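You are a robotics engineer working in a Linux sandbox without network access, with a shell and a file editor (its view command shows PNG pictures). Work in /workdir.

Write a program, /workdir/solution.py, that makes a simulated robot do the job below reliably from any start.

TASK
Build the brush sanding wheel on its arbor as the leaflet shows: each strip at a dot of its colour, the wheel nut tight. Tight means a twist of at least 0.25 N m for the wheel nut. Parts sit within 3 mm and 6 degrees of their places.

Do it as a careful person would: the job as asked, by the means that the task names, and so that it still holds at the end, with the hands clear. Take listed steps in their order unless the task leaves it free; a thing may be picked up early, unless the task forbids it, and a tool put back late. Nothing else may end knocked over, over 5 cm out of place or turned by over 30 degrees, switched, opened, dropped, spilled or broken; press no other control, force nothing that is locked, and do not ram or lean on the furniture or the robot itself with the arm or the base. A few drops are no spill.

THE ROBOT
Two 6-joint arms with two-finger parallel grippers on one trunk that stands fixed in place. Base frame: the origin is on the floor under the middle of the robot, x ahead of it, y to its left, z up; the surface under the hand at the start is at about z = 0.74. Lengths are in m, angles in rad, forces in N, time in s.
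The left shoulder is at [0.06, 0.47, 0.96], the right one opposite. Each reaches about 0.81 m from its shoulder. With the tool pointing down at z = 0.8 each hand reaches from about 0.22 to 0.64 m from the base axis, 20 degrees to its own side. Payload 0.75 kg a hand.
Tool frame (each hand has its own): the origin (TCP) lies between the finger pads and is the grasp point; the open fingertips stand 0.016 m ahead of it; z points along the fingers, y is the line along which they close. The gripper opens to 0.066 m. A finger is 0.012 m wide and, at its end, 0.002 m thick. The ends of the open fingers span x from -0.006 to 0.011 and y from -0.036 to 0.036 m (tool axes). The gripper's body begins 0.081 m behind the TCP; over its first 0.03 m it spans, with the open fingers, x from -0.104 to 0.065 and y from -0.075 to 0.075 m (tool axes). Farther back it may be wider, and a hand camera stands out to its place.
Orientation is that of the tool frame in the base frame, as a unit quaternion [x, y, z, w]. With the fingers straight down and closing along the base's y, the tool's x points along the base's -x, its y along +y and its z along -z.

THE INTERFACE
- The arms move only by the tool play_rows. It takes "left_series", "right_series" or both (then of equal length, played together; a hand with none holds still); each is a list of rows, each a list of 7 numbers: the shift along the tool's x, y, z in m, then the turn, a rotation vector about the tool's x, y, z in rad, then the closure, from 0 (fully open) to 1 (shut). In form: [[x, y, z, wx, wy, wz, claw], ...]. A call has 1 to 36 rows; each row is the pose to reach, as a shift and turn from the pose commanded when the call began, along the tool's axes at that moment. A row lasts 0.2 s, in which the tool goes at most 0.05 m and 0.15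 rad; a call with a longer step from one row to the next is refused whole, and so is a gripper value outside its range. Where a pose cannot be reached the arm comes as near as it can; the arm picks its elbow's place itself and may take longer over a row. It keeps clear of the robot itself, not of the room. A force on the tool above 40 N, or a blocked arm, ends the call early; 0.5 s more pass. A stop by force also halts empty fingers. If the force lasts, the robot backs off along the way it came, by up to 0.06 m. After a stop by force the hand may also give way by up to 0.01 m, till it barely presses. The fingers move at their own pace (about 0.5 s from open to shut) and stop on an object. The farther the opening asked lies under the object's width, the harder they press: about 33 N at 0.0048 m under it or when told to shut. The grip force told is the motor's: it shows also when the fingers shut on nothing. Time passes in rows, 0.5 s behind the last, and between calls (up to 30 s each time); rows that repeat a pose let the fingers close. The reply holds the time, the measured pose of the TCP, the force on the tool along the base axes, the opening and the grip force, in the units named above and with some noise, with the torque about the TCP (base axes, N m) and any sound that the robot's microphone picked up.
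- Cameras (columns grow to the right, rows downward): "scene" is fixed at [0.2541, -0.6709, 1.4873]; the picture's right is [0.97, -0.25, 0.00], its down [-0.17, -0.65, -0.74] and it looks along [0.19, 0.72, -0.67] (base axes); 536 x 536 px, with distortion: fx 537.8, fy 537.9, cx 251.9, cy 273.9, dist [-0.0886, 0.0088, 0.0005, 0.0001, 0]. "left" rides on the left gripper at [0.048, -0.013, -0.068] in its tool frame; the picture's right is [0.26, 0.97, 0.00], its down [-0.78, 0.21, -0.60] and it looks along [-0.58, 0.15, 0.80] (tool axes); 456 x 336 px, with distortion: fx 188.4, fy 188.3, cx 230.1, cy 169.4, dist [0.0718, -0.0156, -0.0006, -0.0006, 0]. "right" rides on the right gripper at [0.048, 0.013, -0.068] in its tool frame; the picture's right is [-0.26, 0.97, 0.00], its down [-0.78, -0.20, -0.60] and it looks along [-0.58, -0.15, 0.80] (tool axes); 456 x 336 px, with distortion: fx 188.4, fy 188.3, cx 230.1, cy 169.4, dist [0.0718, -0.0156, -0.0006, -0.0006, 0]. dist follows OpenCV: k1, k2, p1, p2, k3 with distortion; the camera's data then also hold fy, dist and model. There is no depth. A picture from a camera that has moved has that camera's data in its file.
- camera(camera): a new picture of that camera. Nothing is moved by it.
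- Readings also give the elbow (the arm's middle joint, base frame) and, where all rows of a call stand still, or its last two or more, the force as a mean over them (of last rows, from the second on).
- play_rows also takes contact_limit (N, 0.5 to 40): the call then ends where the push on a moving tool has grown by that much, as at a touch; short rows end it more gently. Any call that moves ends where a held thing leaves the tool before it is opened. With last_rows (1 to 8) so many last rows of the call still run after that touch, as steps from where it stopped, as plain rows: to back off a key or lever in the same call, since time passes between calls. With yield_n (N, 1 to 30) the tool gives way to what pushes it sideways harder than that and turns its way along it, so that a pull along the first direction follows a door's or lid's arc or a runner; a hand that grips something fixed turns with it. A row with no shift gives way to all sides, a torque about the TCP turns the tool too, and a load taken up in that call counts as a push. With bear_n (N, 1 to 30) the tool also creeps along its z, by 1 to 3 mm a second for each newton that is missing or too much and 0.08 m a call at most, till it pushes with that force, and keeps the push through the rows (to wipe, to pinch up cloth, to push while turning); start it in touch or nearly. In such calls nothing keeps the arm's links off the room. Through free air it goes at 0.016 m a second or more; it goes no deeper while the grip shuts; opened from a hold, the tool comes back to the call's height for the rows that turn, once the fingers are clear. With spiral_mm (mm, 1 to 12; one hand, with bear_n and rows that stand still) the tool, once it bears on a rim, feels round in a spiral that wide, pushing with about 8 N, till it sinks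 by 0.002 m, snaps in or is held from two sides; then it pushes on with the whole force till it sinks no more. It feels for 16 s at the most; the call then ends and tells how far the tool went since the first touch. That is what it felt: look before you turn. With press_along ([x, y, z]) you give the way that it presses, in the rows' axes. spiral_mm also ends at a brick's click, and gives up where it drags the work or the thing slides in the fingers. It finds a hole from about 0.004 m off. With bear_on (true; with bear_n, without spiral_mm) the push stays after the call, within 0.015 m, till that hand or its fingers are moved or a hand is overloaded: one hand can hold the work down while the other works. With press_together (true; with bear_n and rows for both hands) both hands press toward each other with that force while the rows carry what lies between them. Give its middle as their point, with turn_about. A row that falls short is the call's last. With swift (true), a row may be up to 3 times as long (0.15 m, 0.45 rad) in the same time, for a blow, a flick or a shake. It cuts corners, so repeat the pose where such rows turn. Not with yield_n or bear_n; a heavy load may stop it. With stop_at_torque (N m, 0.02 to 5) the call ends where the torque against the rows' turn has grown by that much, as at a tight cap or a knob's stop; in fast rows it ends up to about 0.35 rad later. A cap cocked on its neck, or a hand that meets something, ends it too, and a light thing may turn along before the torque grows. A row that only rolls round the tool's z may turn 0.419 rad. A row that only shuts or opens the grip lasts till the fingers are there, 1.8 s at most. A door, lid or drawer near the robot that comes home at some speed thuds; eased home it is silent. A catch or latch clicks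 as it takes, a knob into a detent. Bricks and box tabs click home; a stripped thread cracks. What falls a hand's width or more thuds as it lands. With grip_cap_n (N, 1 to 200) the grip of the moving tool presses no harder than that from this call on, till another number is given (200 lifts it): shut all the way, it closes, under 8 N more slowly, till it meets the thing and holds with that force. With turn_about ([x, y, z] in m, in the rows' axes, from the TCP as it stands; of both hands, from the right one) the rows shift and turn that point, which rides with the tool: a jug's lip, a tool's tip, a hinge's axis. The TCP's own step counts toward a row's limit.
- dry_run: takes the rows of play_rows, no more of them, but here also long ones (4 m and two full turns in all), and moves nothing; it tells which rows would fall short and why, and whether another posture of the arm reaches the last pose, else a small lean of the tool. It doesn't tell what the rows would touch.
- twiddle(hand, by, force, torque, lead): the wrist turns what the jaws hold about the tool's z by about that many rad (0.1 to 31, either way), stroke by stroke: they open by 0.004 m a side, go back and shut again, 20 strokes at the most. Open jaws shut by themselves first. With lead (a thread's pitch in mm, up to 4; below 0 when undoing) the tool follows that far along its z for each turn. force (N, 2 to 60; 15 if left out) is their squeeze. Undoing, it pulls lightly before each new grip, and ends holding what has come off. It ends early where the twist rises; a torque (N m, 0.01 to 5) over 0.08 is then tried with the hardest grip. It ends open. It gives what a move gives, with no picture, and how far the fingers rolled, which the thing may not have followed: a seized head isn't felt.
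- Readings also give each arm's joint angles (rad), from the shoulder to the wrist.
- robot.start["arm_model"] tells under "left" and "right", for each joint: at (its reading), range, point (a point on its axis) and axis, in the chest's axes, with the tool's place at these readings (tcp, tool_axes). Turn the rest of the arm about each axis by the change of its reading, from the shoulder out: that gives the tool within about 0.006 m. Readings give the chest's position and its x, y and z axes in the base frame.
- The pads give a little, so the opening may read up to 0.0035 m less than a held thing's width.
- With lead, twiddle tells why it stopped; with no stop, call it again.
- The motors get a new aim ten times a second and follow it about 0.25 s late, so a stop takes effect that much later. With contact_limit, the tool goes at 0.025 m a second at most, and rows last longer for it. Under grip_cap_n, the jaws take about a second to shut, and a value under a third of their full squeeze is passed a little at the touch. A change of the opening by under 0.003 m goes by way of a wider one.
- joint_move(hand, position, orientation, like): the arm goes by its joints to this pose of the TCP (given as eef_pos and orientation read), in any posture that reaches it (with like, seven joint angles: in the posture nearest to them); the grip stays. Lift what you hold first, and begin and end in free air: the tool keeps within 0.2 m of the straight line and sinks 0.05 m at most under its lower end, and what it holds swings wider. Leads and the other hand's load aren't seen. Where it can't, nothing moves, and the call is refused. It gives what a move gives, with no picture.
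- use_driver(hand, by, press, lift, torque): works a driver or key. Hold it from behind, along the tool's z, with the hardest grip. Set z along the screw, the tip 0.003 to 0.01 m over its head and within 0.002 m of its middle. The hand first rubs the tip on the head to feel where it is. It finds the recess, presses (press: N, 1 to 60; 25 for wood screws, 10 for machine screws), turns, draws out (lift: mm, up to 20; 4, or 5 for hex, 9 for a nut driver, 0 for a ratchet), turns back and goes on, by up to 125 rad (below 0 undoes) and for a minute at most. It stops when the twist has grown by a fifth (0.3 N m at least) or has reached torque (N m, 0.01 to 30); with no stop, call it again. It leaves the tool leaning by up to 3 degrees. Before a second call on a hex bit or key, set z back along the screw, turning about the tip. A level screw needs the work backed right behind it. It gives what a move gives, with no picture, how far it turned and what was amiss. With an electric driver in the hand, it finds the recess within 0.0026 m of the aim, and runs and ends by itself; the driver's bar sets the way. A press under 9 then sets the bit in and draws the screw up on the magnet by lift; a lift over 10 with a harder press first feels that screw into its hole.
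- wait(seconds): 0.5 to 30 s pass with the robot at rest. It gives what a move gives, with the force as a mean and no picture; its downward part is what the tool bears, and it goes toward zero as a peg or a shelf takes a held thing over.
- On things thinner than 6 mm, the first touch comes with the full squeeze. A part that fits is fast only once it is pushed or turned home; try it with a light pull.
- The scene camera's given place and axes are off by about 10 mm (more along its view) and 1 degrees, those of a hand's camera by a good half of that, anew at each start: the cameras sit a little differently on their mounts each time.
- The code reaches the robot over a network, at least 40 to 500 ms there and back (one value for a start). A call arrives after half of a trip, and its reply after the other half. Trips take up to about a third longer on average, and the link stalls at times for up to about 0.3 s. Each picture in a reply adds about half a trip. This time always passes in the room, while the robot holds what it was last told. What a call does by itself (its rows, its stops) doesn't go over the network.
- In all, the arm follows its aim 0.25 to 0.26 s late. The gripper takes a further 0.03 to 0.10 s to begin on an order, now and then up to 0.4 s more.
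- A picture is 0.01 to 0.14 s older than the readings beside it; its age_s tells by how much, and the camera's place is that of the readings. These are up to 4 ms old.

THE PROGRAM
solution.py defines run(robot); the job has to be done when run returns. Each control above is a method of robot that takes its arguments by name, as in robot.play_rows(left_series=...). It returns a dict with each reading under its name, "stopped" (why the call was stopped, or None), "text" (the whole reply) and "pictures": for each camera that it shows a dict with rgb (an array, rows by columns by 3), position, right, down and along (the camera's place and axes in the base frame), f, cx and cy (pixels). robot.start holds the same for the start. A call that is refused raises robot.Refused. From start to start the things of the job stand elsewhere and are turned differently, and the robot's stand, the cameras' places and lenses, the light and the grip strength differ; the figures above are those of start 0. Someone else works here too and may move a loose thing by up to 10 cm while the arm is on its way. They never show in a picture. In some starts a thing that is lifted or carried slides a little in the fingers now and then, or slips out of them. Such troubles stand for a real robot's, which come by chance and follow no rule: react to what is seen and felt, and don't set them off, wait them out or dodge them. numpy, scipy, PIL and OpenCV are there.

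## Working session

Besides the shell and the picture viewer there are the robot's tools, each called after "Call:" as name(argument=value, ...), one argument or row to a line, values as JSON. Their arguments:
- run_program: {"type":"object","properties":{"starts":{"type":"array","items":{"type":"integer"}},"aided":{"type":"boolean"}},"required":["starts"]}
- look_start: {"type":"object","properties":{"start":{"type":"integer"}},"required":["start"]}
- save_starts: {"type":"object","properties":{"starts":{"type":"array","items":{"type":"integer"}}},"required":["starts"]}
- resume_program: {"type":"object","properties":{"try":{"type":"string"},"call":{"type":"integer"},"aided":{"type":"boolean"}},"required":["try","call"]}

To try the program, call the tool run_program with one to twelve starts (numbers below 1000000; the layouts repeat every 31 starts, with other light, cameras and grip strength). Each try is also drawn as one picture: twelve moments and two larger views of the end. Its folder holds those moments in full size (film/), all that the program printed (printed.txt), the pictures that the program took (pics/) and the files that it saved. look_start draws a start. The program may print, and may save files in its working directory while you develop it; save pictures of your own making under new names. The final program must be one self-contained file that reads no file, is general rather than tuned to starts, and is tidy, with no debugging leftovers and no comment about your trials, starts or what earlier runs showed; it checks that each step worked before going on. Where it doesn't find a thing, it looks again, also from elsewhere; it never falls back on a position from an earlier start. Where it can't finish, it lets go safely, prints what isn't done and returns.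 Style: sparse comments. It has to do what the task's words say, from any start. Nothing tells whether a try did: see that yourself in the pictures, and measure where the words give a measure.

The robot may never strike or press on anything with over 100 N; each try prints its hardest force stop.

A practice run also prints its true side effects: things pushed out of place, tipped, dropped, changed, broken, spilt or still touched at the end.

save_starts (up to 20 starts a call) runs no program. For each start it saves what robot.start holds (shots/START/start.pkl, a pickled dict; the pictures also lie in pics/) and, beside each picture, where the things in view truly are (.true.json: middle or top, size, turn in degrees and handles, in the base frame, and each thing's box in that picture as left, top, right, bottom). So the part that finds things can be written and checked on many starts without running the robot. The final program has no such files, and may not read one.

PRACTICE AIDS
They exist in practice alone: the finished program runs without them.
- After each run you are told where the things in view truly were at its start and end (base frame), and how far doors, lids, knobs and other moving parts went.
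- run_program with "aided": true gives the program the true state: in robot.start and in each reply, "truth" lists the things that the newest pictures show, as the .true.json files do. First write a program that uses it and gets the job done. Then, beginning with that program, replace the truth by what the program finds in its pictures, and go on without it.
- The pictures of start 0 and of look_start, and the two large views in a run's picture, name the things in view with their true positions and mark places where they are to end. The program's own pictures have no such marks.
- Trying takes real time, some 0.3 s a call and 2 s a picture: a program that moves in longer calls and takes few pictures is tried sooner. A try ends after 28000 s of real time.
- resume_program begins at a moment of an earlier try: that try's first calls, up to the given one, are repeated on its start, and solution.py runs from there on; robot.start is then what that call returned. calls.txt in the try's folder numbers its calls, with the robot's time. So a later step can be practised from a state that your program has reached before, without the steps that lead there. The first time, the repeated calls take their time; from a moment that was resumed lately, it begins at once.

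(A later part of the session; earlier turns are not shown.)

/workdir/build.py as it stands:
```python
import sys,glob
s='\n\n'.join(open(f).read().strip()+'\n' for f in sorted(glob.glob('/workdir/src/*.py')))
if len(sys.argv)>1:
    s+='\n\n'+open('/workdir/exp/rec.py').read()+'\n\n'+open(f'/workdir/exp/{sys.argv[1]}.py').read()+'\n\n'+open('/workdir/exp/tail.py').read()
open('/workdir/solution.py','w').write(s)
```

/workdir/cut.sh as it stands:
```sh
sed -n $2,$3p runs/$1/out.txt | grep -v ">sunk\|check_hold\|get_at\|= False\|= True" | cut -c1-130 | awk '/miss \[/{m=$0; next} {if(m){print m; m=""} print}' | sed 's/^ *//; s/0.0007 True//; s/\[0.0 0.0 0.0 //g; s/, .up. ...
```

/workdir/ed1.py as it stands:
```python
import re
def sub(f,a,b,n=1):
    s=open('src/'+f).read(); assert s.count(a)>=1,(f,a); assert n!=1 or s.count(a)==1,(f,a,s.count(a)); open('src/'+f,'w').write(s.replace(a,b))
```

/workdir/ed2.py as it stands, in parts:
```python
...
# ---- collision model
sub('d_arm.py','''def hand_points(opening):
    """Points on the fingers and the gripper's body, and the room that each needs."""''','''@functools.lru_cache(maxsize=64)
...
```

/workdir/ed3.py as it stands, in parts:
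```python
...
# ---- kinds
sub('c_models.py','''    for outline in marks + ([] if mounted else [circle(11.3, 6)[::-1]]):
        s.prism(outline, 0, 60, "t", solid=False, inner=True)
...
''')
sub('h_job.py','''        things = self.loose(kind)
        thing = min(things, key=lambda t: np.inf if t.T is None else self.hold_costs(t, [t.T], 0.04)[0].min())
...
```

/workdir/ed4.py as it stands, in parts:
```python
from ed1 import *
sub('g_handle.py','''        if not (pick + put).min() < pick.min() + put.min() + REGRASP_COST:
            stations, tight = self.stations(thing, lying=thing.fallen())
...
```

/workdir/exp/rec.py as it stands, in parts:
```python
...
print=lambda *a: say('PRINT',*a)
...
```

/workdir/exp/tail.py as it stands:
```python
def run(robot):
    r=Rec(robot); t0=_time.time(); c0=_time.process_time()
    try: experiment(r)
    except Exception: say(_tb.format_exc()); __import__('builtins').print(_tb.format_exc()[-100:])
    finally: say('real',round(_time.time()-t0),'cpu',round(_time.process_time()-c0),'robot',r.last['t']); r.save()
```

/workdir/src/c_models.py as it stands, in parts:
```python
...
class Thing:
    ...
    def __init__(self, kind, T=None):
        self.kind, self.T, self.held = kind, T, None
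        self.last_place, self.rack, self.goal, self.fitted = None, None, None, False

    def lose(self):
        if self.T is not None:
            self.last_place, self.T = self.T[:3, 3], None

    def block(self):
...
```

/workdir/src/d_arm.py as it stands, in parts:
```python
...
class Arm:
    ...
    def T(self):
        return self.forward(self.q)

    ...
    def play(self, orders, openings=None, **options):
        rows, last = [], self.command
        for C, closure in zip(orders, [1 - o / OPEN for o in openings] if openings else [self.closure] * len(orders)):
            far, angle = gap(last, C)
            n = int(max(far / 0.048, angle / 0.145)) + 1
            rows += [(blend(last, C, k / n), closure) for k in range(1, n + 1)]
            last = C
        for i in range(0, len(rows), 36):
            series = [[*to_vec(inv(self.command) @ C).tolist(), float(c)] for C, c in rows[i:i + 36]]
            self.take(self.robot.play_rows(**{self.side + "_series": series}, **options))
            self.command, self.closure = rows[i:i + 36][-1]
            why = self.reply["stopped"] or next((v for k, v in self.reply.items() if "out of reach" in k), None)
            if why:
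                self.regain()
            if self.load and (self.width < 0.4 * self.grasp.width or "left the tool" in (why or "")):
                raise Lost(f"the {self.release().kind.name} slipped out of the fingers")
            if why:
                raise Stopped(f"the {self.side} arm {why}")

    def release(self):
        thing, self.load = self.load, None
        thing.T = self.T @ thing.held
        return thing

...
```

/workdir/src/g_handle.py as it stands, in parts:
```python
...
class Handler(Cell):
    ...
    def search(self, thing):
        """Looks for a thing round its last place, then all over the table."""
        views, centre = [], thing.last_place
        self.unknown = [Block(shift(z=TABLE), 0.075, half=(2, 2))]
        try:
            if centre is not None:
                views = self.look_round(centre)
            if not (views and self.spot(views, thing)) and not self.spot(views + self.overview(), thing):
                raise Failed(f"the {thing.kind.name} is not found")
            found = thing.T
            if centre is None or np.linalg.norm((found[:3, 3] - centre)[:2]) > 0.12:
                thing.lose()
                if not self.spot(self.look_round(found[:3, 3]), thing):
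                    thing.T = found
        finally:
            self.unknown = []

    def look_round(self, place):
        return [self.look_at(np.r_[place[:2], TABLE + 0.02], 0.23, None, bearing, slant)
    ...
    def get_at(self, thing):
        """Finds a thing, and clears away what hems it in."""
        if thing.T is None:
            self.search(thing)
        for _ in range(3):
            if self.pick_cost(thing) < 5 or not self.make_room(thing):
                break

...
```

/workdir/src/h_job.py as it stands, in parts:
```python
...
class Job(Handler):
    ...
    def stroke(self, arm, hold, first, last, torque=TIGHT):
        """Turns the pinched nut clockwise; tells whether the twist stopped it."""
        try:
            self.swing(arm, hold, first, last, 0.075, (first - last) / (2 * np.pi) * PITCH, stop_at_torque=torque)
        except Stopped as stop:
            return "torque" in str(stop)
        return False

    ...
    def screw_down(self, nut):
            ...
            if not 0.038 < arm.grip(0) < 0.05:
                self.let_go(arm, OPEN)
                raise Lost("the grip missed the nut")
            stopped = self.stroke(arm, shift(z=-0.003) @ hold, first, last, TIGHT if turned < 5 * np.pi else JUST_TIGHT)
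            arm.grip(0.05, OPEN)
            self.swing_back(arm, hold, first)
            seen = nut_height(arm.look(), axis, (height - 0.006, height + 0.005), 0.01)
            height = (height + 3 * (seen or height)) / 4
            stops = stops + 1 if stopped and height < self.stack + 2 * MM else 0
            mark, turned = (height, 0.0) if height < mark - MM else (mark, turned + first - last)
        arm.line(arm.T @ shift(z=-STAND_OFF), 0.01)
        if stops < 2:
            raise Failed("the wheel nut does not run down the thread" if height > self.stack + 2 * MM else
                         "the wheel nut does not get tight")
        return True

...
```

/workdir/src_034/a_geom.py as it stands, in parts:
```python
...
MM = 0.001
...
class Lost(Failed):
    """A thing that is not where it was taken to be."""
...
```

```bash
cd /workdir && python3 - <<'E'
import pickle,numpy as np
L=pickle.load(open('runs/039_start2009/log.pkl','rb'))['log']
for i,(n,kw,rep,tag) in enumerate(L):
    if tag=='stroke' and i>583 and n=='play_rows':
        print(i+1,len(kw.get('left_series',[])),kw.get('stop_at_torque'),rep['stopped'],rep['left_wrist_force'],rep['left_torque'],np.round(rep['left_joint angles'],2), rep['left_eef_pos'])
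print(L[601][2]['text'][:900])
E
```

```text
586 29 0.45 None [-24.2, 15.2, 2.3] [-0.35, -0.45, 0.22] [ 0.53  1.03  0.    0.64  0.76  1.31 -1.51] [0.5308, 0.0411, 0.8871]
591 29 0.45 None [-22.8, 11.8, 1.3] [-0.32, -0.39, 0.64] [ 0.52  1.04  0.    0.62  0.76  1.31 -1.48] [0.5338, 0.0407, 0.8856]
596 29 0.45 stopped in row 7 (left hand): the torque grew by the amount asked; the commanded pose is now the measured one [-7.8, 11.6, -2.1] [-0.27, -0.1, -0.24] [ 0.87  0.8   0.    1.11 -0.59  0.83  1.12] [0.526, 0.0415, 0.8705]
602 29 0.45 stopped in row 7 (left hand): the force on the tool passed its limit at 40 N (the readings are from after the stop); the commanded pose is now the measured one [-5.2, 9.1, -5.0] [-0.42, -0.13, -0.28] [ 0.86  0.79  0.    1.12 -0.59  0.77  1.11] [0.5326, 0.0417, 0.869]
608 29 0.45 stopped in row 8 (left hand): the force on the tool passed its limit at 40 N (the readings are from after the stop); the commanded pose is now the measured one [-8.3, 11.8, -3.9] [-0.82, 0.01, -0.56] [ 0.86  0.81  0.    1.1  -0.59  0.81  1.11] [0.5327, 0.0411, 0.8688]
614 29 0.45 stopped in row 8 (left hand): the force on the tool passed its limit at 40 N (the readings are from after the stop); the commanded pose is now the measured one [-7.2, 11.4, -2.5] [-0.63, 0.01, -0.56] [ 0.86  0.8   0.    1.1  -0.59  0.8   1.11] [0.5326, 0.0415, 0.8693]
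620 29 0.45 stopped in row 6 (left hand): the force on the tool passed its limit at 40 N (the readings are from after the stop); the commanded pose is now the measured one [-6.5, 10.4, -3.4] [-0.54, -0.13, -0.42] [ 0.87  0.81  0.    1.08 -0.6   0.82  1.14] [0.5331, 0.0417, 0.8688]
626 29 0.45 stopped in row 3 (left hand): the torque grew by the amount asked; the commanded pose is now the measured one [-12.2, 17.3, -3.7] [-0.37, -0.18, -0.29] [ 0.92  1.02  0.    0.68 -0.6   1.27  1.33] [0.5243, 0.0412, 0.8657]
632 29 0.45 stopped in row 7 (left hand): the force on the tool passed its limit at 40 N (the readings are from after the stop); the commanded pose is now the measured one [-7.1, 11.1, -2.7] [-0.68, -0.08, -0.53] [ 0.86  0.81  0.    1.09 -0.59  0.81  1.11] [0.5331, 0.0414, 0.87]
638 29 0.3 stopped in row 7 (left hand): the force on the tool passed its limit at 40 N (the readings are from after the stop); the commanded pose is now the measured one [-6.2, 11.5, -4.1] [-0.64, -0.27, -0.6] [ 0.87  0.81  0.    1.09 -0.6   0.82  1.12] [0.5329, 0.0414, 0.8692]
644 29 0.3 stopped in row 2 (left hand): the torque grew by the amount asked; the commanded pose is now the measured one [-14.3, 21.0, -2.9] [-0.34, -0.15, -0.21] [ 0.92  1.04  0.    0.63 -0.6   1.31  1.34] [0.5236, 0.0406, 0.8666]
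650 29 0.3 stopped in row 6 (left hand): the force on the tool passed its limit at 40 N (the readings are from after the stop); the commanded pose is now the measured one [-6.4, 11.1, 0.4] [-0.63, -0.15, -0.44] [ 0.86  0.81  0.    1.08 -0.6   0.83  1.14] [0.5348, 0.0416, 0.8734]
656 29 0.3 stopped in row 2 (left hand): the torque grew by the amount asked; the commanded pose is now the measured one [-15.0, 21.6, -2.8] [-0.31, -0.21, -0.16] [ 0.92  1.03  0.    0.65 -0.6   1.3   1.34] [0.5237, 0.0409, 0.8659]
666 29 0.45 stopped in row 7 (left hand): the force on the tool passed its limit at 40 N (the readings are from after the stop); the commanded pose is now the measured one [-5.9, 10.8, -4.2] [-0.46, -0.07, -0.54] [ 0.87  0.82  0.    1.06 -0.6   0.84  1.13] [0.534, 0.0417, 0.8701]
672 29 0.45 stopped in row 2 (left hand): the torque grew by the amount asked; the commanded pose is now the measured one [-12.4, 18.1, -3.1] [-0.14, -0.17, -0.15] [ 0.92  1.02  0.    0.66 -0.6   1.28  1.34] [0.5244, 0.0413, 0.8659]
678 29 0.45 stopped in row 2 (left hand): the torque grew by the amount asked; the commanded pose is now the measured one [-10.1, 17.1, -3.0] [-0.28, 0.01, -0.29] [ 0.92  1.03  0.    0.66 -0.61  1.28  1.33] [0.5253, 0.0417, 0.8665]
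t: 1705.6
left_eef_pos: [0.5326, 0.0417, 0.869]
left_orientation: [0.038, 0.945, -0.044, 0.322]
left_wrist_force: [-5.2, 9.1, -5.0]
left_torque: [-0.42, -0.13, -0.28]
left_gripper_width: 0.0411
left_finger_force: 26.5
left_joint angles: [0.859, 0.792, 0.0, 1.122, -0.588, 0.773, 1.11]
left_elbow: [0.2269, 0.2769, 1.1279]
right_eef_pos: [0.3125, -0.5248, 1.0051]
right_orientation: [-0.016, 0.999, -0.023, 0.02]
right_wrist_force: [-0.3, 0.1, -0.7]
right_torque: [0.01, 0.02, 0.01]
right_gripper_width: 0.066
right_finger_force: 0.0
right_joint angles: [-0.187, -0.346, 0.0, 2.112, -0.038, 1.328, -0.211]
right_elbow: [0.015, -0.4619, 1.2619]
left joints allow a turn about the tool's z of: [4.189, -1.92]
chest position: [0.0003, -0.0001, 0.9603]
chest axes: [[1.0, 0.0, -0.0003], [0.0, 1.0, 0.0002], [0.0003, -0.0002, 1.0]]
stops so far: 1, the hardest at 40 N
stopped in row 7 (left hand): the for
```

```bash
cd /workdir && python3 - <<'E'
from ed1 import sub
sub('c_models.py','''        self.last_place, self.rack, self.goal, self.fitted = None, None, None, False

    def lose(self):
        if self.T is not None:
            self.last_place, self.T = self.T[:3, 3], None
''','''        self.last_place, self.rack, self.goal, self.fitted, self.sought = None, None, None, False, False

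    def lose(self):
        if self.T is not None:
            self.last_place, self.T, self.sought = self.T[:3, 3], None, False
''')
sub('g_handle.py','''        finally:
            self.unknown = []

    def look_round''','''        finally:
            self.unknown, thing.sought = [], True

    def look_round''')
sub('g_handle.py','''        """Finds a thing, and clears away what hems it in."""
        if thing.T is None:
            self.search(thing)
''','''        """Finds a thing and any other that has gone astray, and clears away what hems it in."""
        if thing.T is None:
            self.search(thing)
        for other in self.things:
            if other.T is None and not other.sought:
                with contextlib.suppress(Failed):
                    self.search(other)
''')
sub('h_job.py','''        """Turns the pinched nut clockwise; tells whether the twist stopped it."""''',
'''        """Turns the pinched nut clockwise; tells whether the twist stopped it, or None if something else did."""''')
sub('h_job.py','''            return "torque" in str(stop)
''','''            return "torque" in str(stop) or None
''')
sub('h_job.py','''            stops = stops + 1 if stopped and height < self.stack + 2 * MM else 0
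''','''            stops = stops + bool(stopped) if stopped is not False and height < self.stack + 2 * MM else 0
''')
E
grep -n "PRINT\|make_room\|>search" runs/039_start2007/out.txt | cut -c1-150
```

```text
13:   >make_room spacer collar @68 t100
24:PRINT Trying again: the hub is not where it was.
27:   >search spacer collar @72 t144
38:PRINT Trying again: the hand is held up on its way to the spacer collar.
41:   >search spacer collar @83 t164
52:PRINT Trying again: the hand is held up on its way to the spacer collar.
55:   >search spacer collar @94 t186
207:PRINT Trying again: the flange does not go onto the arbor.
265:   >search hub @254 t622
288:PRINT Trying again: the hub is not where it was.
291:   >search hub @281 t731
768:PRINT Trying again: the fine strip is not where it was.
771:   >search fine strip @729 t1985
784:PRINT Trying again: the grip missed the fine strip.
787:   >search fine strip @748 t2038
938:PRINT The wheel is built and its nut is tight.
```

```bash
cd /workdir && python3 - <<'E'
from ed1 import sub
sub('d_arm.py','''                raise Lost(f"the {self.release().kind.name} slipped out of the fingers")
''','''                thing = self.release()
                thing.lose()
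                raise Lost(f"the {thing.kind.name} slipped out of the fingers")
''')
E
sh cut.sh 039_start2007 100 262 | cut -c1-6000
```

```text
>pick left flange g(0,35) 160] @140 t316|see#49 flange 0.82 92 [ 1.1  0.   0.1  3.7 -3.1 -0. ]|miss [ 0.  -1.5  2.2]|held#50 1 best 0.81 [ 0.2 -0.1 -0.8  1.9 -1.1  0. ]|>enter left [575.2 36.0 844.1 140]  @150 t340|miss [-0.6  0.9 -1.1]|= 0.000141|held#51 1 best 0.76 [ 0.   0.1 -0.   2.8 -1.2  0. ]|>enter left [575.2 36.0 844.1 140]  @158 t365|miss [-0.   0.1  0.1]|= 0.0007041|held#52 1 best 0.74 [ 0.   0.   0.  -0.5  0.5  0. ]|>enter left [574.5 36.7 844.1 140]  @165 t385|miss [-0.2 -0.2  0.5]|= 0.001068|held#53 1 best 0.73 [ 0.   0.  -0.   0.5 -0.8  0. ]|>enter left [576.0 35.4 844.1 140]  @171 t400|miss [ 0.9 -0.8  2.7]|= 0.001918|held#54 7 best 0.78 [   0.8   -0.     0.7   -2.4 -127.4    1.1]|>enter left [574.6 35.3 844.1 140]  @179 t425|miss [-0.2  0.4 -0.1]|= 0.0006065|held#55 1 best 0.81 [-0.1 -0.   0.  -2.8 11.3 -0. ]|>enter left [575.9 36.8 844.1 140]  @185 t441|miss [ 0.2 -0.5  0.6]|= 0.001814|held#56 1 best 0.81 [-0.1 -0.  -0.  -0.4  0.8 -0. ]|>enter left [573.4 35.9 844.1 140]  @190 t452|miss [ 0.1 -0.2  0.8]|= 0.002388|= 0.005076|held#57 7 best 0.80 [-1.3 -0.  -0.5 -0.7 58.1  0. ]|>enter left [575.4 34.2 844.1 140]  @196 t466|miss [-0.   0.6 -0.4]|= 0.001537|held#58 7 best 0.80 [  0.7   0.1   0.4   1.2 -73.1  -0. ]|>enter left [577.0 36.2 844.1 140]  @201 t477|miss [ 0.2 -0.   0.3]|= -0.0007194|held#59 1 best 0.84 [  0.1   0.    0.   -0.4 -12.9   0. ]|>enter left [575.1 37.8 844.1 140]  @206 t488|miss [ 0.5 -0.3  0.7]|= 0.001021|! Failed the flange does not go onto the arbor|PRINT Trying again: the flange does not go onto the arbor.|>put_aside left @212 t512|>lift_out left @212 t512|>set_down left [370.0 20.0 740.0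 70] 0.066 @213 t514|miss [0.5 0.2 0.5]|>slide_on flange @220 t532|>route flange . 0.1192 @220 t532|= (1.119 left g(0,35) 0] [575.2 36.0 769.9 140] 0)|>pick left flange g(0,35) 0] @220 t532|see#60 flange 0.78 92 [-0.4  0.8 -1.4 -1.3 -2.9 -0. ]|miss [0.9 0.8 0.6]|held#61 1 best 0.74 [ 1.  -0.  -0.2 -2.8 -5.4  0. ]|>enter left [575.2 36.0 844.1 140]  @230 t551|miss [ 0.1  0.5 -0.5]|= 0.001376|held#62 1 best 0.78 [  0.2  -0.    0.2  -1.  -27.4   0. ]|>enter left [575.2 36.0 844.1 140]  @238 t576|miss [-0.  -0.6  1.3]|= 0.001039|held#63 1 best 0.74 [ 0.  -0.  -0.   0.1 -1.1 -0. ]|>enter left [574.5 36.7 844.1 140]  @244 t592|miss [ 0.4 -0.2  1.3]|= 0.005014|= 0.008713|>is_seated flange @253 t622|see#64 flange 0.65 91 [-0.3  0.2 -0.3  4.9 -0.2 -0.1]|== checkpoint f2 call 254 t 622.5|>keep_handy wheel nut @254 t622|>keep_handy flange @254 t622|>attempt hub . . @254 t622
```

```bash
cd /workdir && python3 build.py && python3 -m pyflakes solution.py 2>&1 | head; python3 -c "import ast;ast.parse(open('solution.py').read())"; awk 'length>130' solution.py | wc -l; grep -n "open(\|pickle\|truth" solution.py; wc -l solution.py; cp solution.py solution_041.py; rm -rf src_041; cp -r src src_041
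```

```text
python3.13: No module named pyflakes
0
2062 solution.py
```

Call:
run_program(
  starts=[1012,1013,1014,1015,1016,1017,1018,1019,1020,1021,1022,1023],
  aided=false,
)

```text
start 1012: the program ran to its end; ended at 1867 s after 685 calls; force stops 0; side effects: none; picture: runs/041_start1012/film.png
truly, at the start (base frame, m): spacer collar middle [0.278, 0.39, 0.748], turned 123.0 degrees; flange middle [0.336, 0.13, 0.745], turned -69.0 degrees; flange middle [0.554, -0.029, 0.745], turned -3.0 degrees; slotted hub middle [0.339, 0.317, 0.77], turned 82.0 degrees; coarse brush strip middle [0.445, 0.355, 0.778], turned -68.0 degrees; coarse brush strip middle [0.482, 0.37, 0.778], turned -68.0 degrees; coarse brush strip middle [0.519, 0.385, 0.778], turned -68.0 degrees; coarse brush strip middle [0.557, 0.4, 0.778], turned -68.0 degrees; coarse brush strip middle [0.594, 0.415, 0.778], turned -68.0 degrees; coarse brush strip middle [0.631, 0.431, 0.778], turned -68.0 degrees; fine brush strip middle [0.357, -0.246, 0.778], turned -98.0 degrees; fine brush strip middle [0.396, -0.252, 0.778], turned -98.0 degrees; fine brush strip middle [0.436, -0.257, 0.778], turned -98.0 degrees; fine brush strip middle [0.476, -0.263, 0.778], turned -98.0 degrees; fine brush strip middle [0.515, -0.268, 0.778], turned -98.0 degrees; fine brush strip middle [0.555, -0.273, 0.778], turned -98.0 degrees
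truly, at the end (base frame, m): flange middle [0.525, 0.082, 0.845], turned 60.0 degrees; slotted hub middle [0.525, 0.082, 0.81], turned 149.0 degrees; coarse brush strip middle [0.524, 0.035, 0.81], turned -91.0 degrees; coarse brush strip middle [0.526, 0.129, 0.81], turned 89.0 degrees; coarse brush strip middle [0.485, 0.106, 0.81], turned 149.0 degrees; coarse brush strip middle [0.565, 0.058, 0.81], turned -31.0 degrees; coarse brush strip middle [0.484, 0.059, 0.81], turned -151.0 degrees; fine brush strip middle [0.478, 0.082, 0.81], turned -180.0 degrees; fine brush strip middle [0.572, 0.081, 0.81], turned 0.0 degrees; fine brush strip middle [0.548, 0.041, 0.81], turned -62.0 degrees; fine brush strip middle [0.501, 0.042, 0.81], turned -121.0 degrees; fine brush strip middle [0.502, 0.123, 0.81], turned 120.0 degrees; wheel nut middle [0.525, 0.083, 0.862], turned 78.0 degrees; coarse strip rack middle [0.537, 0.393, 0.752], turned -68.0 degrees; fine strip rack middle [0.458, -0.259, 0.752], turned -97.0 degrees
Trying again: the hub is not where it was.
The wheel is built and its nut is tight.

start 1013: the program ran to its end; ended at 1660 s after 632 calls; force stops 0; side effects: none; picture: runs/041_start1013/film.png
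truly, at the start (base frame, m): spacer collar middle [0.43, 0.112, 0.748], turned -38.0 degrees; flange middle [0.438, 0.455, 0.745], turned 147.0 degrees; flange middle [0.341, 0.004, 0.745], turned 140.0 degrees; slotted hub middle [0.484, -0.025, 0.77], turned 86.0 degrees; coarse brush strip middle [0.385, 0.307, 0.778], turned -106.0 degrees; coarse brush strip middle [0.423, 0.297, 0.778], turned -106.0 degrees; coarse brush strip middle [0.462, 0.286, 0.778], turned -106.0 degrees; coarse brush strip middle [0.5, 0.275, 0.778], turned -106.0 degrees; coarse brush strip middle [0.539, 0.264, 0.778], turned -106.0 degrees; coarse brush strip middle [0.577, 0.254, 0.778], turned -106.0 degrees; fine brush strip middle [0.488, -0.25, 0.778], turned -83.0 degrees; fine brush strip middle [0.528, -0.245, 0.778], turned -83.0 degrees; fine brush strip middle [0.568, -0.24, 0.778], turned -83.0 degrees; fine brush strip middle [0.607, -0.236, 0.778], turned -83.0 degrees; fine brush strip middle [0.647, -0.231, 0.778], turned -83.0 degrees; fine brush strip middle [0.687, -0.226, 0.778], turned -83.0 degrees
truly, at the end (base frame, m): flange middle [0.525, 0.082, 0.845], turned -73.0 degrees; slotted hub middle [0.525, 0.082, 0.81], turned 88.0 degrees; coarse brush strip middle [0.526, 0.129, 0.81], turned 89.0 degrees; coarse brush strip middle [0.566, 0.104, 0.81], turned 29.0 degrees; coarse brush strip middle [0.484, 0.059, 0.81], turned -152.0 degrees; coarse brush strip middle [0.565, 0.057, 0.81], turned -32.0 degrees; coarse brush strip middle [0.485, 0.106, 0.81], turned 148.0 degrees; coarse brush strip middle [0.524, 0.035, 0.81], turned -91.0 degrees; fine brush strip middle [0.5, 0.042, 0.81], turned -122.0 degrees; fine brush strip middle [0.478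, 0.083, 0.81], turned 179.0 degrees; fine brush strip middle [0.503, 0.123, 0.81], turned 119.0 degrees; fine brush strip middle [0.572, 0.081, 0.81], turned -2.0 degrees; fine brush strip middle [0.547, 0.04, 0.81], turned -62.0 degrees; wheel nut middle [0.526, 0.081, 0.862], turned -46.0 degrees; coarse strip rack middle [0.482, 0.281, 0.752], turned -106.0 degrees
The wheel is built and its nut is tight.

start 1014: the program ran to its end; ended at 1776 s after 593 calls; force stops 0; side effects: none; picture: runs/041_start1014/film.png
truly, at the start (base frame, m): spacer collar middle [0.339, 0.245, 0.748], turned 148.0 degrees; flange middle [0.603, 0.151, 0.745], turned -18.0 degrees; flange middle [0.369, 0.03, 0.745], turned 6.0 degrees; slotted hub middle [0.494, 0.206, 0.77], turned 70.0 degrees; coarse brush strip middle [0.505, 0.31, 0.778], turned -55.0 degrees; coarse brush strip middle [0.538, 0.333, 0.778], turned -55.0 degrees; coarse brush strip middle [0.57, 0.356, 0.778], turned -55.0 degrees; coarse brush strip middle [0.603, 0.38, 0.778], turned -55.0 degrees; coarse brush strip middle [0.635, 0.403, 0.778], turned -55.0 degrees; coarse brush strip middle [0.668, 0.426, 0.778], turned -55.0 degrees; fine brush strip middle [0.302, -0.22, 0.778], turned -84.0 degrees; fine brush strip middle [0.342, -0.215, 0.778], turned -84.0 degrees; fine brush strip middle [0.381, -0.211, 0.778], turned -84.0 degrees; fine brush strip middle [0.421, -0.207, 0.778], turned -84.0 degrees; fine brush strip middle [0.461, -0.203, 0.778], turned -84.0 degrees; fine brush strip middle [0.501, -0.199, 0.778], turned -84.0 degrees
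truly, at the end (base frame, m): flange middle [0.525, 0.032, 0.845], turned -5.0 degrees; slotted hub middle [0.525, 0.032, 0.81], turned 148.0 degrees; coarse brush strip middle [0.567, 0.054, 0.81], turned 27.0 degrees; coarse brush strip middle [0.527, 0.079, 0.81], turned 88.0 degrees; coarse brush strip middle [0.483, 0.01, 0.81], turned -153.0 degrees; coarse brush strip middle [0.485, 0.057, 0.81], turned 147.0 degrees; coarse brush strip middle [0.565, 0.007, 0.81], turned -33.0 degrees; coarse brush strip middle [0.523, -0.015, 0.81], turned -92.0 degrees; fine brush strip middle [0.503, 0.073, 0.81], turned 118.0 degrees; fine brush strip middle [0.547, -0.01, 0.81], turned -63.0 degrees; fine brush strip middle [0.478, 0.034, 0.81], turned 178.0 degrees; fine brush strip middle [0.55, 0.072, 0.81], turned 57.0 degrees; fine brush strip middle [0.5, -0.008, 0.81], turned -123.0 degrees; fine brush strip middle [0.572, 0.029, 0.81], turned -4.0 degrees; wheel nut middle [0.525, 0.031, 0.862], turned -82.0 degrees; coarse strip rack middle [0.588, 0.367, 0.752], turned -55.0 degrees
The wheel is built and its nut is tight.

start 1015: the program ran to its end; ended at 2263 s after 814 calls; force stops 0; side effects: none; picture: runs/041_start1015/film.png
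truly, at the start (base frame, m): spacer collar middle [0.618, -0.074, 0.748], turned -100.0 degrees; flange middle [0.491, 0.158, 0.745], turned 146.0 degrees; flange middle [0.418, -0.004, 0.745], turned 170.0 degrees; slotted hub middle [0.544, -0.127, 0.77], turned -111.0 degrees; coarse brush strip middle [0.478, 0.292, 0.778], turned -84.0 degrees; coarse brush strip middle [0.518, 0.296, 0.778], turned -84.0 degrees; coarse brush strip middle [0.557, 0.3, 0.778], turned -84.0 degrees; coarse brush strip middle [0.597, 0.304, 0.778], turned -84.0 degrees; coarse brush strip middle [0.637, 0.308, 0.778], turned -84.0 degrees; coarse brush strip middle [0.677, 0.312, 0.778], turned -84.0 degrees; fine brush strip middle [0.411, -0.325, 0.778], turned -78.0 degrees; fine brush strip middle [0.45, -0.317, 0.778], turned -78.0 degrees; fine brush strip middle [0.489, -0.308, 0.778], turned -78.0 degrees; fine brush strip middle [0.528, -0.3, 0.778], turned -78.0 degrees; fine brush strip middle [0.568, -0.291, 0.778], turned -78.0 degrees; fine brush strip middle [0.607, -0.283, 0.778], turned -78.0 degrees
truly, at the end (base frame, m): flange middle [0.575, 0.032, 0.845], turned -153.0 degrees; slotted hub middle [0.575, 0.032, 0.81], turned -92.0 degrees; coarse brush strip middle [0.577, 0.079, 0.81], turned 88.0 degrees; coarse brush strip middle [0.535, 0.057, 0.81], turned 148.0 degrees; coarse brush strip middle [0.615, 0.007, 0.81], turned -32.0 degrees; coarse brush strip middle [0.616, 0.054, 0.81], turned 28.0 degrees; coarse brush strip middle [0.573, -0.015, 0.81], turned -92.0 degrees; coarse brush strip middle [0.533, 0.01, 0.81], turned -152.0 degrees; fine brush strip middle [0.528, 0.034, 0.81], turned 178.0 degrees; fine brush strip middle [0.599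, 0.072, 0.81], turned 60.0 degrees; fine brush strip middle [0.55, -0.008, 0.81], turned -122.0 degrees; fine brush strip middle [0.622, 0.03, 0.81], turned -3.0 degrees; fine brush strip middle [0.553, 0.073, 0.81], turned 117.0 degrees; fine brush strip middle [0.597, -0.01, 0.81], turned -62.0 degrees; wheel nut middle [0.574, 0.031, 0.862], turned -134.0 degrees; fine strip rack middle [0.51, -0.303, 0.752], turned -78.0 degrees
Trying again: the hub is not where it was.
Trying again: the fine strip does not go into its slot.
The wheel is built and its nut is tight.

start 1016: the program ran to its end; ended at 1733 s after 625 calls; force stops 0; side effects: none; picture: runs/041_start1016/film.png
truly, at the start (base frame, m): spacer collar middle [0.33, -0.026, 0.748], turned 110.0 degrees; flange middle [0.244, 0.291, 0.745], turned 96.0 degrees; flange middle [0.522, -0.079, 0.745], turned -150.0 degrees; slotted hub middle [0.586, 0.162, 0.77], turned -126.0 degrees; coarse brush strip middle [0.442, 0.384, 0.778], turned -121.0 degrees; coarse brush strip middle [0.476, 0.363, 0.778], turned -121.0 degrees; coarse brush strip middle [0.511, 0.342, 0.778], turned -121.0 degrees; coarse brush strip middle [0.545, 0.322, 0.778], turned -121.0 degrees; coarse brush strip middle [0.579, 0.301, 0.778], turned -121.0 degrees; coarse brush strip middle [0.613, 0.28, 0.778], turned -121.0 degrees; fine brush strip middle [0.476, -0.291, 0.778], turned -92.0 degrees; fine brush strip middle [0.516, -0.292, 0.778], turned -92.0 degrees; fine brush strip middle [0.556, -0.294, 0.778], turned -92.0 degrees; fine brush strip middle [0.596, -0.295, 0.778], turned -92.0 degrees; fine brush strip middle [0.636, -0.297, 0.778], turned -92.0 degrees; fine brush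 strip middle [0.676, -0.299, 0.778], turned -92.0 degrees
truly, at the end (base frame, m): flange middle [0.525, 0.032, 0.845], turned -164.0 degrees; slotted hub middle [0.525, 0.032, 0.81], turned -151.0 degrees; coarse brush strip middle [0.526, 0.079, 0.81], turned 89.0 degrees; coarse brush strip middle [0.485, 0.056, 0.81], turned 149.0 degrees; coarse brush strip middle [0.524, -0.015, 0.81], turned -91.0 degrees; coarse brush strip middle [0.565, 0.008, 0.81], turned -31.0 degrees; coarse brush strip middle [0.566, 0.055, 0.81], turned 30.0 degrees; coarse brush strip middle [0.484, 0.009, 0.81], turned -151.0 degrees; fine brush strip middle [0.478, 0.033, 0.81], turned 179.0 degrees; fine brush strip middle [0.549, 0.072, 0.81], turned 60.0 degrees; fine brush strip middle [0.503, 0.073, 0.81], turned 119.0 degrees; fine brush strip middle [0.501, -0.009, 0.81], turned -121.0 degrees; fine brush strip middle [0.572, 0.032, 0.81], turned 0.0 degrees; fine brush strip middle [0.548, -0.009, 0.81], turned -61.0 degrees; wheel nut middle [0.524, 0.031, 0.862], turned -151.0 degrees; coarse strip rack middle [0.53, 0.332, 0.752], turned -121.0 degrees
The wheel is built and its nut is tight.

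start 1017: the program ran to its end; ended at 1684 s after 622 calls; force stops 0; side effects: none; picture: runs/041_start1017/film.png
truly, at the start (base frame, m): spacer collar middle [0.484, 0.21, 0.748], turned 16.0 degrees; flange middle [0.753, 0.337, 0.745], turned -126.0 degrees; flange middle [0.595, -0.05, 0.745], turned 92.0 degrees; slotted hub middle [0.548, 0.129, 0.77], turned -72.0 degrees; coarse brush strip middle [0.376, 0.357, 0.778], turned -85.0 degrees; coarse brush strip middle [0.416, 0.361, 0.778], turned -85.0 degrees; coarse brush strip middle [0.456, 0.365, 0.778], turned -85.0 degrees; coarse brush strip middle [0.496, 0.368, 0.778], turned -85.0 degrees; coarse brush strip middle [0.536, 0.372, 0.778], turned -85.0 degrees; coarse brush strip middle [0.576, 0.376, 0.778], turned -85.0 degrees; fine brush strip middle [0.334, -0.166, 0.778], turned -88.0 degrees; fine brush strip middle [0.374, -0.164, 0.778], turned -88.0 degrees; fine brush strip middle [0.414, -0.163, 0.778], turned -88.0 degrees; fine brush strip middle [0.454, -0.161, 0.778], turned -88.0 degrees; fine brush strip middle [0.494, -0.16, 0.778], turned -88.0 degrees; fine brush strip middle [0.534, -0.158, 0.778], turned -88.0 degrees
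truly, at the end (base frame, m): spacer collar middle [0.525, 0.032, 0.762], turned -14.0 degrees; flange middle [0.525, 0.032, 0.845], turned 176.0 degrees; flange middle [0.525, 0.032, 0.775], turned 82.0 degrees; slotted hub middle [0.525, 0.032, 0.81], turned -30.0 degrees; coarse brush strip middle [0.484, 0.056, 0.81], turned 150.0 degrees; coarse brush strip middle [0.525, -0.015, 0.81], turned -90.0 degrees; coarse brush strip middle [0.525, 0.079, 0.81], turned 90.0 degrees; coarse brush strip middle [0.566, 0.055, 0.81], turned 30.0 degrees; coarse brush strip middle [0.566, 0.008, 0.81], turned -30.0 degrees; coarse brush strip middle [0.484, 0.009, 0.81], turned -150.0 degrees; fine brush strip middle [0.502, 0.073, 0.81], turned 120.0 degrees; fine brush strip middle [0.478, 0.032, 0.81], turned 180.0 degrees; fine brush strip middle [0.548, 0.073, 0.81], turned 60.0 degrees; fine brush strip middle [0.572, 0.032, 0.81], turned 0.0 degrees; fine brush strip middle [0.501, -0.009, 0.81], turned -120.0 degrees; fine brush strip middle [0.548, -0.009, 0.81], turned -60.0 degrees
Trying again: the flange is not where it was.
The wheel is built and its nut is tight.

start 1018: the program ran to its end; ended at 1891 s after 657 calls; force stops 2, the hardest at 40 N; side effects: none; picture: runs/041_start1018/film.png
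truly, at the start (base frame, m): spacer collar middle [0.444, 0.058, 0.748], turned -173.0 degrees; flange middle [0.505, 0.183, 0.745], turned -58.0 degrees; flange middle [0.562, -0.148, 0.745], turned 4.0 degrees; slotted hub middle [0.616, 0.246, 0.77], turned 18.0 degrees; coarse brush strip middle [0.402, 0.379, 0.778], turned -101.0 degrees; coarse brush strip middle [0.441, 0.372, 0.778], turned -101.0 degrees; coarse brush strip middle [0.481, 0.364, 0.778], turned -101.0 degrees; coarse brush strip middle [0.52, 0.357, 0.778], turned -101.0 degrees; coarse brush strip middle [0.559, 0.349, 0.778], turned -101.0 degrees; coarse brush strip middle [0.599, 0.342, 0.778], turned -101.0 degrees; fine brush strip middle [0.454, -0.252, 0.778], turned -111.0 degrees; fine brush strip middle [0.491, -0.266, 0.778], turned -111.0 degrees; fine brush strip middle [0.528, -0.28, 0.778], turned -111.0 degrees; fine brush strip middle [0.566, -0.294, 0.778], turned -111.0 degrees; fine brush strip middle [0.603, -0.308, 0.778], turned -111.0 degrees; fine brush strip middle [0.641, -0.322, 0.778], turned -111.0 degrees
truly, at the end (base frame, m): spacer collar middle [0.525, 0.032, 0.762], turned 121.0 degrees; flange middle [0.525, 0.032, 0.845], turned -28.0 degrees; flange middle [0.525, 0.032, 0.775], turned 55.0 degrees; slotted hub middle [0.525, 0.032, 0.81], turned -30.0 degrees; coarse brush strip middle [0.525, 0.079, 0.81], turned 91.0 degrees; coarse brush strip middle [0.565, 0.055, 0.81], turned 30.0 degrees; coarse brush strip middle [0.484, 0.055, 0.81], turned 150.0 degrees; coarse brush strip middle [0.525, -0.015, 0.81], turned -90.0 degrees; coarse brush strip middle [0.566, 0.009, 0.81], turned -30.0 degrees; coarse brush strip middle [0.484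, 0.008, 0.81], turned -150.0 degrees; fine brush strip middle [0.501, 0.073, 0.81], turned 120.0 degrees; fine brush strip middle [0.478, 0.032, 0.81], turned -179.0 degrees; fine brush strip middle [0.548, -0.009, 0.81], turned -60.0 degrees; fine brush strip middle [0.501, -0.009, 0.81], turned -121.0 degrees; fine brush strip middle [0.548, 0.073, 0.81], turned 61.0 degrees; fine brush strip middle [0.572, 0.032, 0.81], turned 0.0 degrees
The wheel is built and its nut is tight.

start 1019: the program ran to its end; ended at 1573 s after 584 calls; force stops 0; side effects: none; picture: runs/041_start1019/film.png
truly, at the start (base frame, m): spacer collar middle [0.471, 0.154, 0.748], turned 87.0 degrees; flange middle [0.352, 0.11, 0.745], turned -25.0 degrees; flange middle [0.548, -0.097, 0.745], turned 85.0 degrees; slotted hub middle [0.618, 0.134, 0.77], turned 131.0 degrees; coarse brush strip middle [0.304, 0.236, 0.778], turned -86.0 degrees; coarse brush strip middle [0.344, 0.239, 0.778], turned -86.0 degrees; coarse brush strip middle [0.384, 0.241, 0.778], turned -86.0 degrees; coarse brush strip middle [0.424, 0.244, 0.778], turned -86.0 degrees; coarse brush strip middle [0.464, 0.247, 0.778], turned -86.0 degrees; coarse brush strip middle [0.504, 0.25, 0.778], turned -86.0 degrees; fine brush strip middle [0.385, -0.222, 0.778], turned -106.0 degrees; fine brush strip middle [0.424, -0.233, 0.778], turned -106.0 degrees; fine brush strip middle [0.462, -0.244, 0.778], turned -106.0 degrees; fine brush strip middle [0.501, -0.254, 0.778], turned -106.0 degrees; fine brush strip middle [0.539, -0.265, 0.778], turned -106.0 degrees; fine brush strip middle [0.578, -0.276, 0.778], turned -106.0 degrees
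truly, at the end (base frame, m): flange middle [0.525, 0.032, 0.775], turned -88.0 degrees; flange middle [0.525, 0.032, 0.845], turned 65.0 degrees; slotted hub middle [0.525, 0.032, 0.81], turned 88.0 degrees; coarse brush strip middle [0.566, 0.054, 0.81], turned 28.0 degrees; coarse brush strip middle [0.526, 0.079, 0.81], turned 88.0 degrees; coarse brush strip middle [0.485, 0.057, 0.81], turned 148.0 degrees; coarse brush strip middle [0.524, -0.015, 0.81], turned -92.0 degrees; coarse brush strip middle [0.565, 0.007, 0.81], turned -32.0 degrees; coarse brush strip middle [0.484, 0.01, 0.81], turned -152.0 degrees; fine brush strip middle [0.503, 0.074, 0.81], turned 118.0 degrees; fine brush strip middle [0.478, 0.033, 0.81], turned 178.0 degrees; fine brush strip middle [0.572, 0.031, 0.81], turned -1.0 degrees; fine brush strip middle [0.547, -0.009, 0.81], turned -62.0 degrees; fine brush strip middle [0.549, 0.072, 0.81], turned 59.0 degrees; fine brush strip middle [0.5, -0.008, 0.81], turned -122.0 degrees; wheel nut middle [0.526, 0.032, 0.862], turned -13.0 degrees
The wheel is built and its nut is tight.

start 1020: the program ran to its end; ended at 1811 s after 601 calls; force stops 0; side effects: none; picture: runs/041_start1020/film.png
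truly, at the start (base frame, m): spacer collar middle [0.723, 0.293, 0.748], turned 130.0 degrees; flange middle [0.505, -0.074, 0.745], turned 19.0 degrees; flange middle [0.626, -0.039, 0.745], turned -55.0 degrees; slotted hub middle [0.402, 0.104, 0.77], turned 84.0 degrees; coarse brush strip middle [0.39, 0.198, 0.778], turned -80.0 degrees; coarse brush strip middle [0.429, 0.205, 0.778], turned -80.0 degrees; coarse brush strip middle [0.468, 0.212, 0.778], turned -80.0 degrees; coarse brush strip middle [0.508, 0.219, 0.778], turned -80.0 degrees; coarse brush strip middle [0.547, 0.226, 0.778], turned -80.0 degrees; coarse brush strip middle [0.587, 0.233, 0.778], turned -80.0 degrees; fine brush strip middle [0.363, -0.305, 0.778], turned -92.0 degrees; fine brush strip middle [0.403, -0.306, 0.778], turned -92.0 degrees; fine brush strip middle [0.443, -0.308, 0.778], turned -92.0 degrees; fine brush strip middle [0.483, -0.31, 0.778], turned -92.0 degrees; fine brush strip middle [0.523, -0.311, 0.778], turned -92.0 degrees; fine brush strip middle [0.562, -0.313, 0.778], turned -92.0 degrees
truly, at the end (base frame, m): flange middle [0.525, 0.032, 0.845], turned -21.0 degrees; slotted hub middle [0.525, 0.032, 0.81], turned 33.0 degrees; coarse brush strip middle [0.565, 0.057, 0.81], turned 32.0 degrees; coarse brush strip middle [0.523, 0.079, 0.81], turned 93.0 degrees; coarse brush strip middle [0.528, -0.015, 0.81], turned -86.0 degrees; coarse brush strip middle [0.485, 0.007, 0.81], turned -148.0 degrees; coarse brush strip middle [0.484, 0.054, 0.81], turned 152.0 degrees; coarse brush strip middle [0.567, 0.01, 0.81], turned -28.0 degrees; fine brush strip middle [0.55, -0.008, 0.81], turned -58.0 degrees; fine brush strip middle [0.5, 0.071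, 0.81], turned 122.0 degrees; fine brush strip middle [0.478, 0.03, 0.81], turned -178.0 degrees; fine brush strip middle [0.547, 0.073, 0.81], turned 62.0 degrees; fine brush strip middle [0.503, -0.01, 0.81], turned -118.0 degrees; fine brush strip middle [0.572, 0.034, 0.81], turned 2.0 degrees; wheel nut middle [0.524, 0.033, 0.862], turned 136.0 degrees; fine strip rack middle [0.463, -0.308, 0.752], turned -93.0 degrees
Trying again: the spacer collar is not where it was.
The wheel is built and its nut is tight.

start 1021: the program ran to its end; ended at 1939 s after 679 calls; force stops 0; side effects: none; picture: runs/041_start1021/film.png
truly, at the start (base frame, m): spacer collar middle [0.379, 0.303, 0.748], turned 105.0 degrees; flange middle [0.306, -0.073, 0.745], turned -177.0 degrees; flange middle [0.55, 0.208, 0.745], turned -155.0 degrees; slotted hub middle [0.335, 0.012, 0.77], turned 5.0 degrees; coarse brush strip middle [0.52, 0.385, 0.778], turned -107.0 degrees; coarse brush strip middle [0.558, 0.373, 0.778], turned -107.0 degrees; coarse brush strip middle [0.596, 0.362, 0.778], turned -107.0 degrees; coarse brush strip middle [0.635, 0.35, 0.778], turned -107.0 degrees; coarse brush strip middle [0.673, 0.338, 0.778], turned -107.0 degrees; coarse brush strip middle [0.711, 0.326, 0.778], turned -107.0 degrees; fine brush strip middle [0.494, -0.257, 0.778], turned -88.0 degrees; fine brush strip middle [0.534, -0.255, 0.778], turned -88.0 degrees; fine brush strip middle [0.574, -0.253, 0.778], turned -88.0 degrees; fine brush strip middle [0.614, -0.252, 0.778], turned -88.0 degrees; fine brush strip middle [0.654, -0.25, 0.778], turned -88.0 degrees; fine brush strip middle [0.693, -0.249, 0.778], turned -88.0 degrees
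truly, at the end (base frame, m): flange middle [0.525, 0.032, 0.845], turned -117.0 degrees; slotted hub middle [0.525, 0.032, 0.81], turned 90.0 degrees; coarse brush strip middle [0.566, 0.009, 0.81], turned -30.0 degrees; coarse brush strip middle [0.525, 0.079, 0.81], turned 91.0 degrees; coarse brush strip middle [0.565, 0.056, 0.81], turned 30.0 degrees; coarse brush strip middle [0.525, -0.015, 0.81], turned -90.0 degrees; coarse brush strip middle [0.484, 0.008, 0.81], turned -150.0 degrees; coarse brush strip middle [0.484, 0.055, 0.81], turned 150.0 degrees; fine brush strip middle [0.501, 0.072, 0.81], turned 121.0 degrees; fine brush strip middle [0.548, 0.073, 0.81], turned 60.0 degrees; fine brush strip middle [0.478, 0.032, 0.81], turned -179.0 degrees; fine brush strip middle [0.572, 0.032, 0.81], turned 0.0 degrees; fine brush strip middle [0.501, -0.009, 0.81], turned -120.0 degrees; fine brush strip middle [0.548, -0.009, 0.81], turned -61.0 degrees; wheel nut middle [0.526, 0.032, 0.862], turned -7.0 degrees; coarse strip rack middle [0.617, 0.356, 0.752], turned -107.0 degrees
The wheel is built and its nut is tight.

start 1022: the program ran to its end; ended at 1770 s after 643 calls; force stops 0; side effects: none; picture: runs/041_start1022/film.png
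truly, at the start (base frame, m): spacer collar middle [0.447, 0.005, 0.748], turned 79.0 degrees; flange middle [0.493, 0.242, 0.745], turned -173.0 degrees; flange middle [0.303, -0.12, 0.745], turned -171.0 degrees; slotted hub middle [0.603, 0.114, 0.77], turned 166.0 degrees; coarse brush strip middle [0.406, 0.41, 0.778], turned -109.0 degrees; coarse brush strip middle [0.444, 0.397, 0.778], turned -109.0 degrees; coarse brush strip middle [0.482, 0.384, 0.778], turned -109.0 degrees; coarse brush strip middle [0.52, 0.371, 0.778], turned -109.0 degrees; coarse brush strip middle [0.558, 0.358, 0.778], turned -109.0 degrees; coarse brush strip middle [0.596, 0.346, 0.778], turned -109.0 degrees; fine brush strip middle [0.461, -0.278, 0.778], turned -111.0 degrees; fine brush strip middle [0.498, -0.293, 0.778], turned -111.0 degrees; fine brush strip middle [0.535, -0.307, 0.778], turned -111.0 degrees; fine brush strip middle [0.573, -0.322, 0.778], turned -111.0 degrees; fine brush strip middle [0.61, -0.336, 0.778], turned -111.0 degrees; fine brush strip middle [0.647, -0.351, 0.778], turned -111.0 degrees
truly, at the end (base frame, m): flange middle [0.525, 0.032, 0.845], turned -130.0 degrees; slotted hub middle [0.525, 0.032, 0.81], turned 150.0 degrees; coarse brush strip middle [0.525, -0.015, 0.81], turned -90.0 degrees; coarse brush strip middle [0.565, 0.009, 0.81], turned -30.0 degrees; coarse brush strip middle [0.566, 0.056, 0.81], turned 30.0 degrees; coarse brush strip middle [0.525, 0.079, 0.81], turned 90.0 degrees; coarse brush strip middle [0.484, 0.009, 0.81], turned -150.0 degrees; coarse brush strip middle [0.484, 0.056, 0.81], turned 150.0 degrees; fine brush strip middle [0.478, 0.032, 0.81], turned 180.0 degrees; fine brush strip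 middle [0.548, -0.009, 0.81], turned -60.0 degrees; fine brush strip middle [0.501, -0.008, 0.81], turned -120.0 degrees; fine brush strip middle [0.501, 0.073, 0.81], turned 121.0 degrees; fine brush strip middle [0.572, 0.032, 0.81], turned -1.0 degrees; wheel nut middle [0.524, 0.033, 0.862], turned 134.0 degrees; coarse strip rack middle [0.502, 0.378, 0.752], turned -109.0 degrees; fine strip rack middle [0.555, -0.312, 0.752], turned -111.0 degrees
The wheel is built and its nut is tight.

start 1023: the program ran to its end; ended at 1930 s after 689 calls; force stops 1, the hardest at 40 N; side effects: none; picture: runs/041_start1023/film.png
truly, at the start (base frame, m): spacer collar middle [0.414, 0.178, 0.748], turned -41.0 degrees; flange middle [0.382, 0.094, 0.745], turned -7.0 degrees; flange middle [0.523, -0.059, 0.745], turned 138.0 degrees; slotted hub middle [0.527, 0.124, 0.77], turned -1.0 degrees; coarse brush strip middle [0.439, 0.338, 0.778], turned -80.0 degrees; coarse brush strip middle [0.478, 0.345, 0.778], turned -80.0 degrees; coarse brush strip middle [0.517, 0.352, 0.778], turned -80.0 degrees; coarse brush strip middle [0.557, 0.359, 0.778], turned -80.0 degrees; coarse brush strip middle [0.596, 0.366, 0.778], turned -80.0 degrees; coarse brush strip middle [0.636, 0.373, 0.778], turned -80.0 degrees; fine brush strip middle [0.313, -0.314, 0.778], turned -71.0 degrees; fine brush strip middle [0.35, -0.3, 0.778], turned -71.0 degrees; fine brush strip middle [0.388, -0.287, 0.778], turned -71.0 degrees; fine brush strip middle [0.426, -0.274, 0.778], turned -71.0 degrees; fine brush strip middle [0.463, -0.26, 0.778], turned -71.0 degrees; fine brush strip middle [0.501, -0.247, 0.778], turned -71.0 degrees
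truly, at the end (base frame, m): spacer collar middle [0.525, 0.032, 0.762], turned 69.0 degrees; flange middle [0.525, 0.032, 0.775], turned 61.0 degrees; flange middle [0.525, 0.032, 0.845], turned 36.0 degrees; slotted hub middle [0.525, 0.032, 0.81], turned 27.0 degrees; coarse brush strip middle [0.567, 0.053, 0.81], turned 27.0 degrees; coarse brush strip middle [0.522, -0.015, 0.81], turned -93.0 degrees; coarse brush strip middle [0.527, 0.079, 0.81], turned 87.0 degrees; coarse brush strip middle [0.564, 0.006, 0.81], turned -34.0 degrees; coarse brush strip middle [0.483, 0.011, 0.81], turned -154.0 degrees; coarse brush strip middle [0.485, 0.057, 0.81], turned 148.0 degrees; fine brush strip middle [0.551, 0.071, 0.81], turned 57.0 degrees; fine brush strip middle [0.499, -0.007, 0.81], turned -123.0 degrees; fine brush strip middle [0.478, 0.036, 0.81], turned 172.0 degrees; fine brush strip middle [0.572, 0.03, 0.81], turned -2.0 degrees; fine brush strip middle [0.546, -0.01, 0.81], turned -63.0 degrees; fine brush strip middle [0.504, 0.074, 0.81], turned 117.0 degrees
Trying again: the flange slipped out of the fingers.
The wheel is built and its nut is tight.
```

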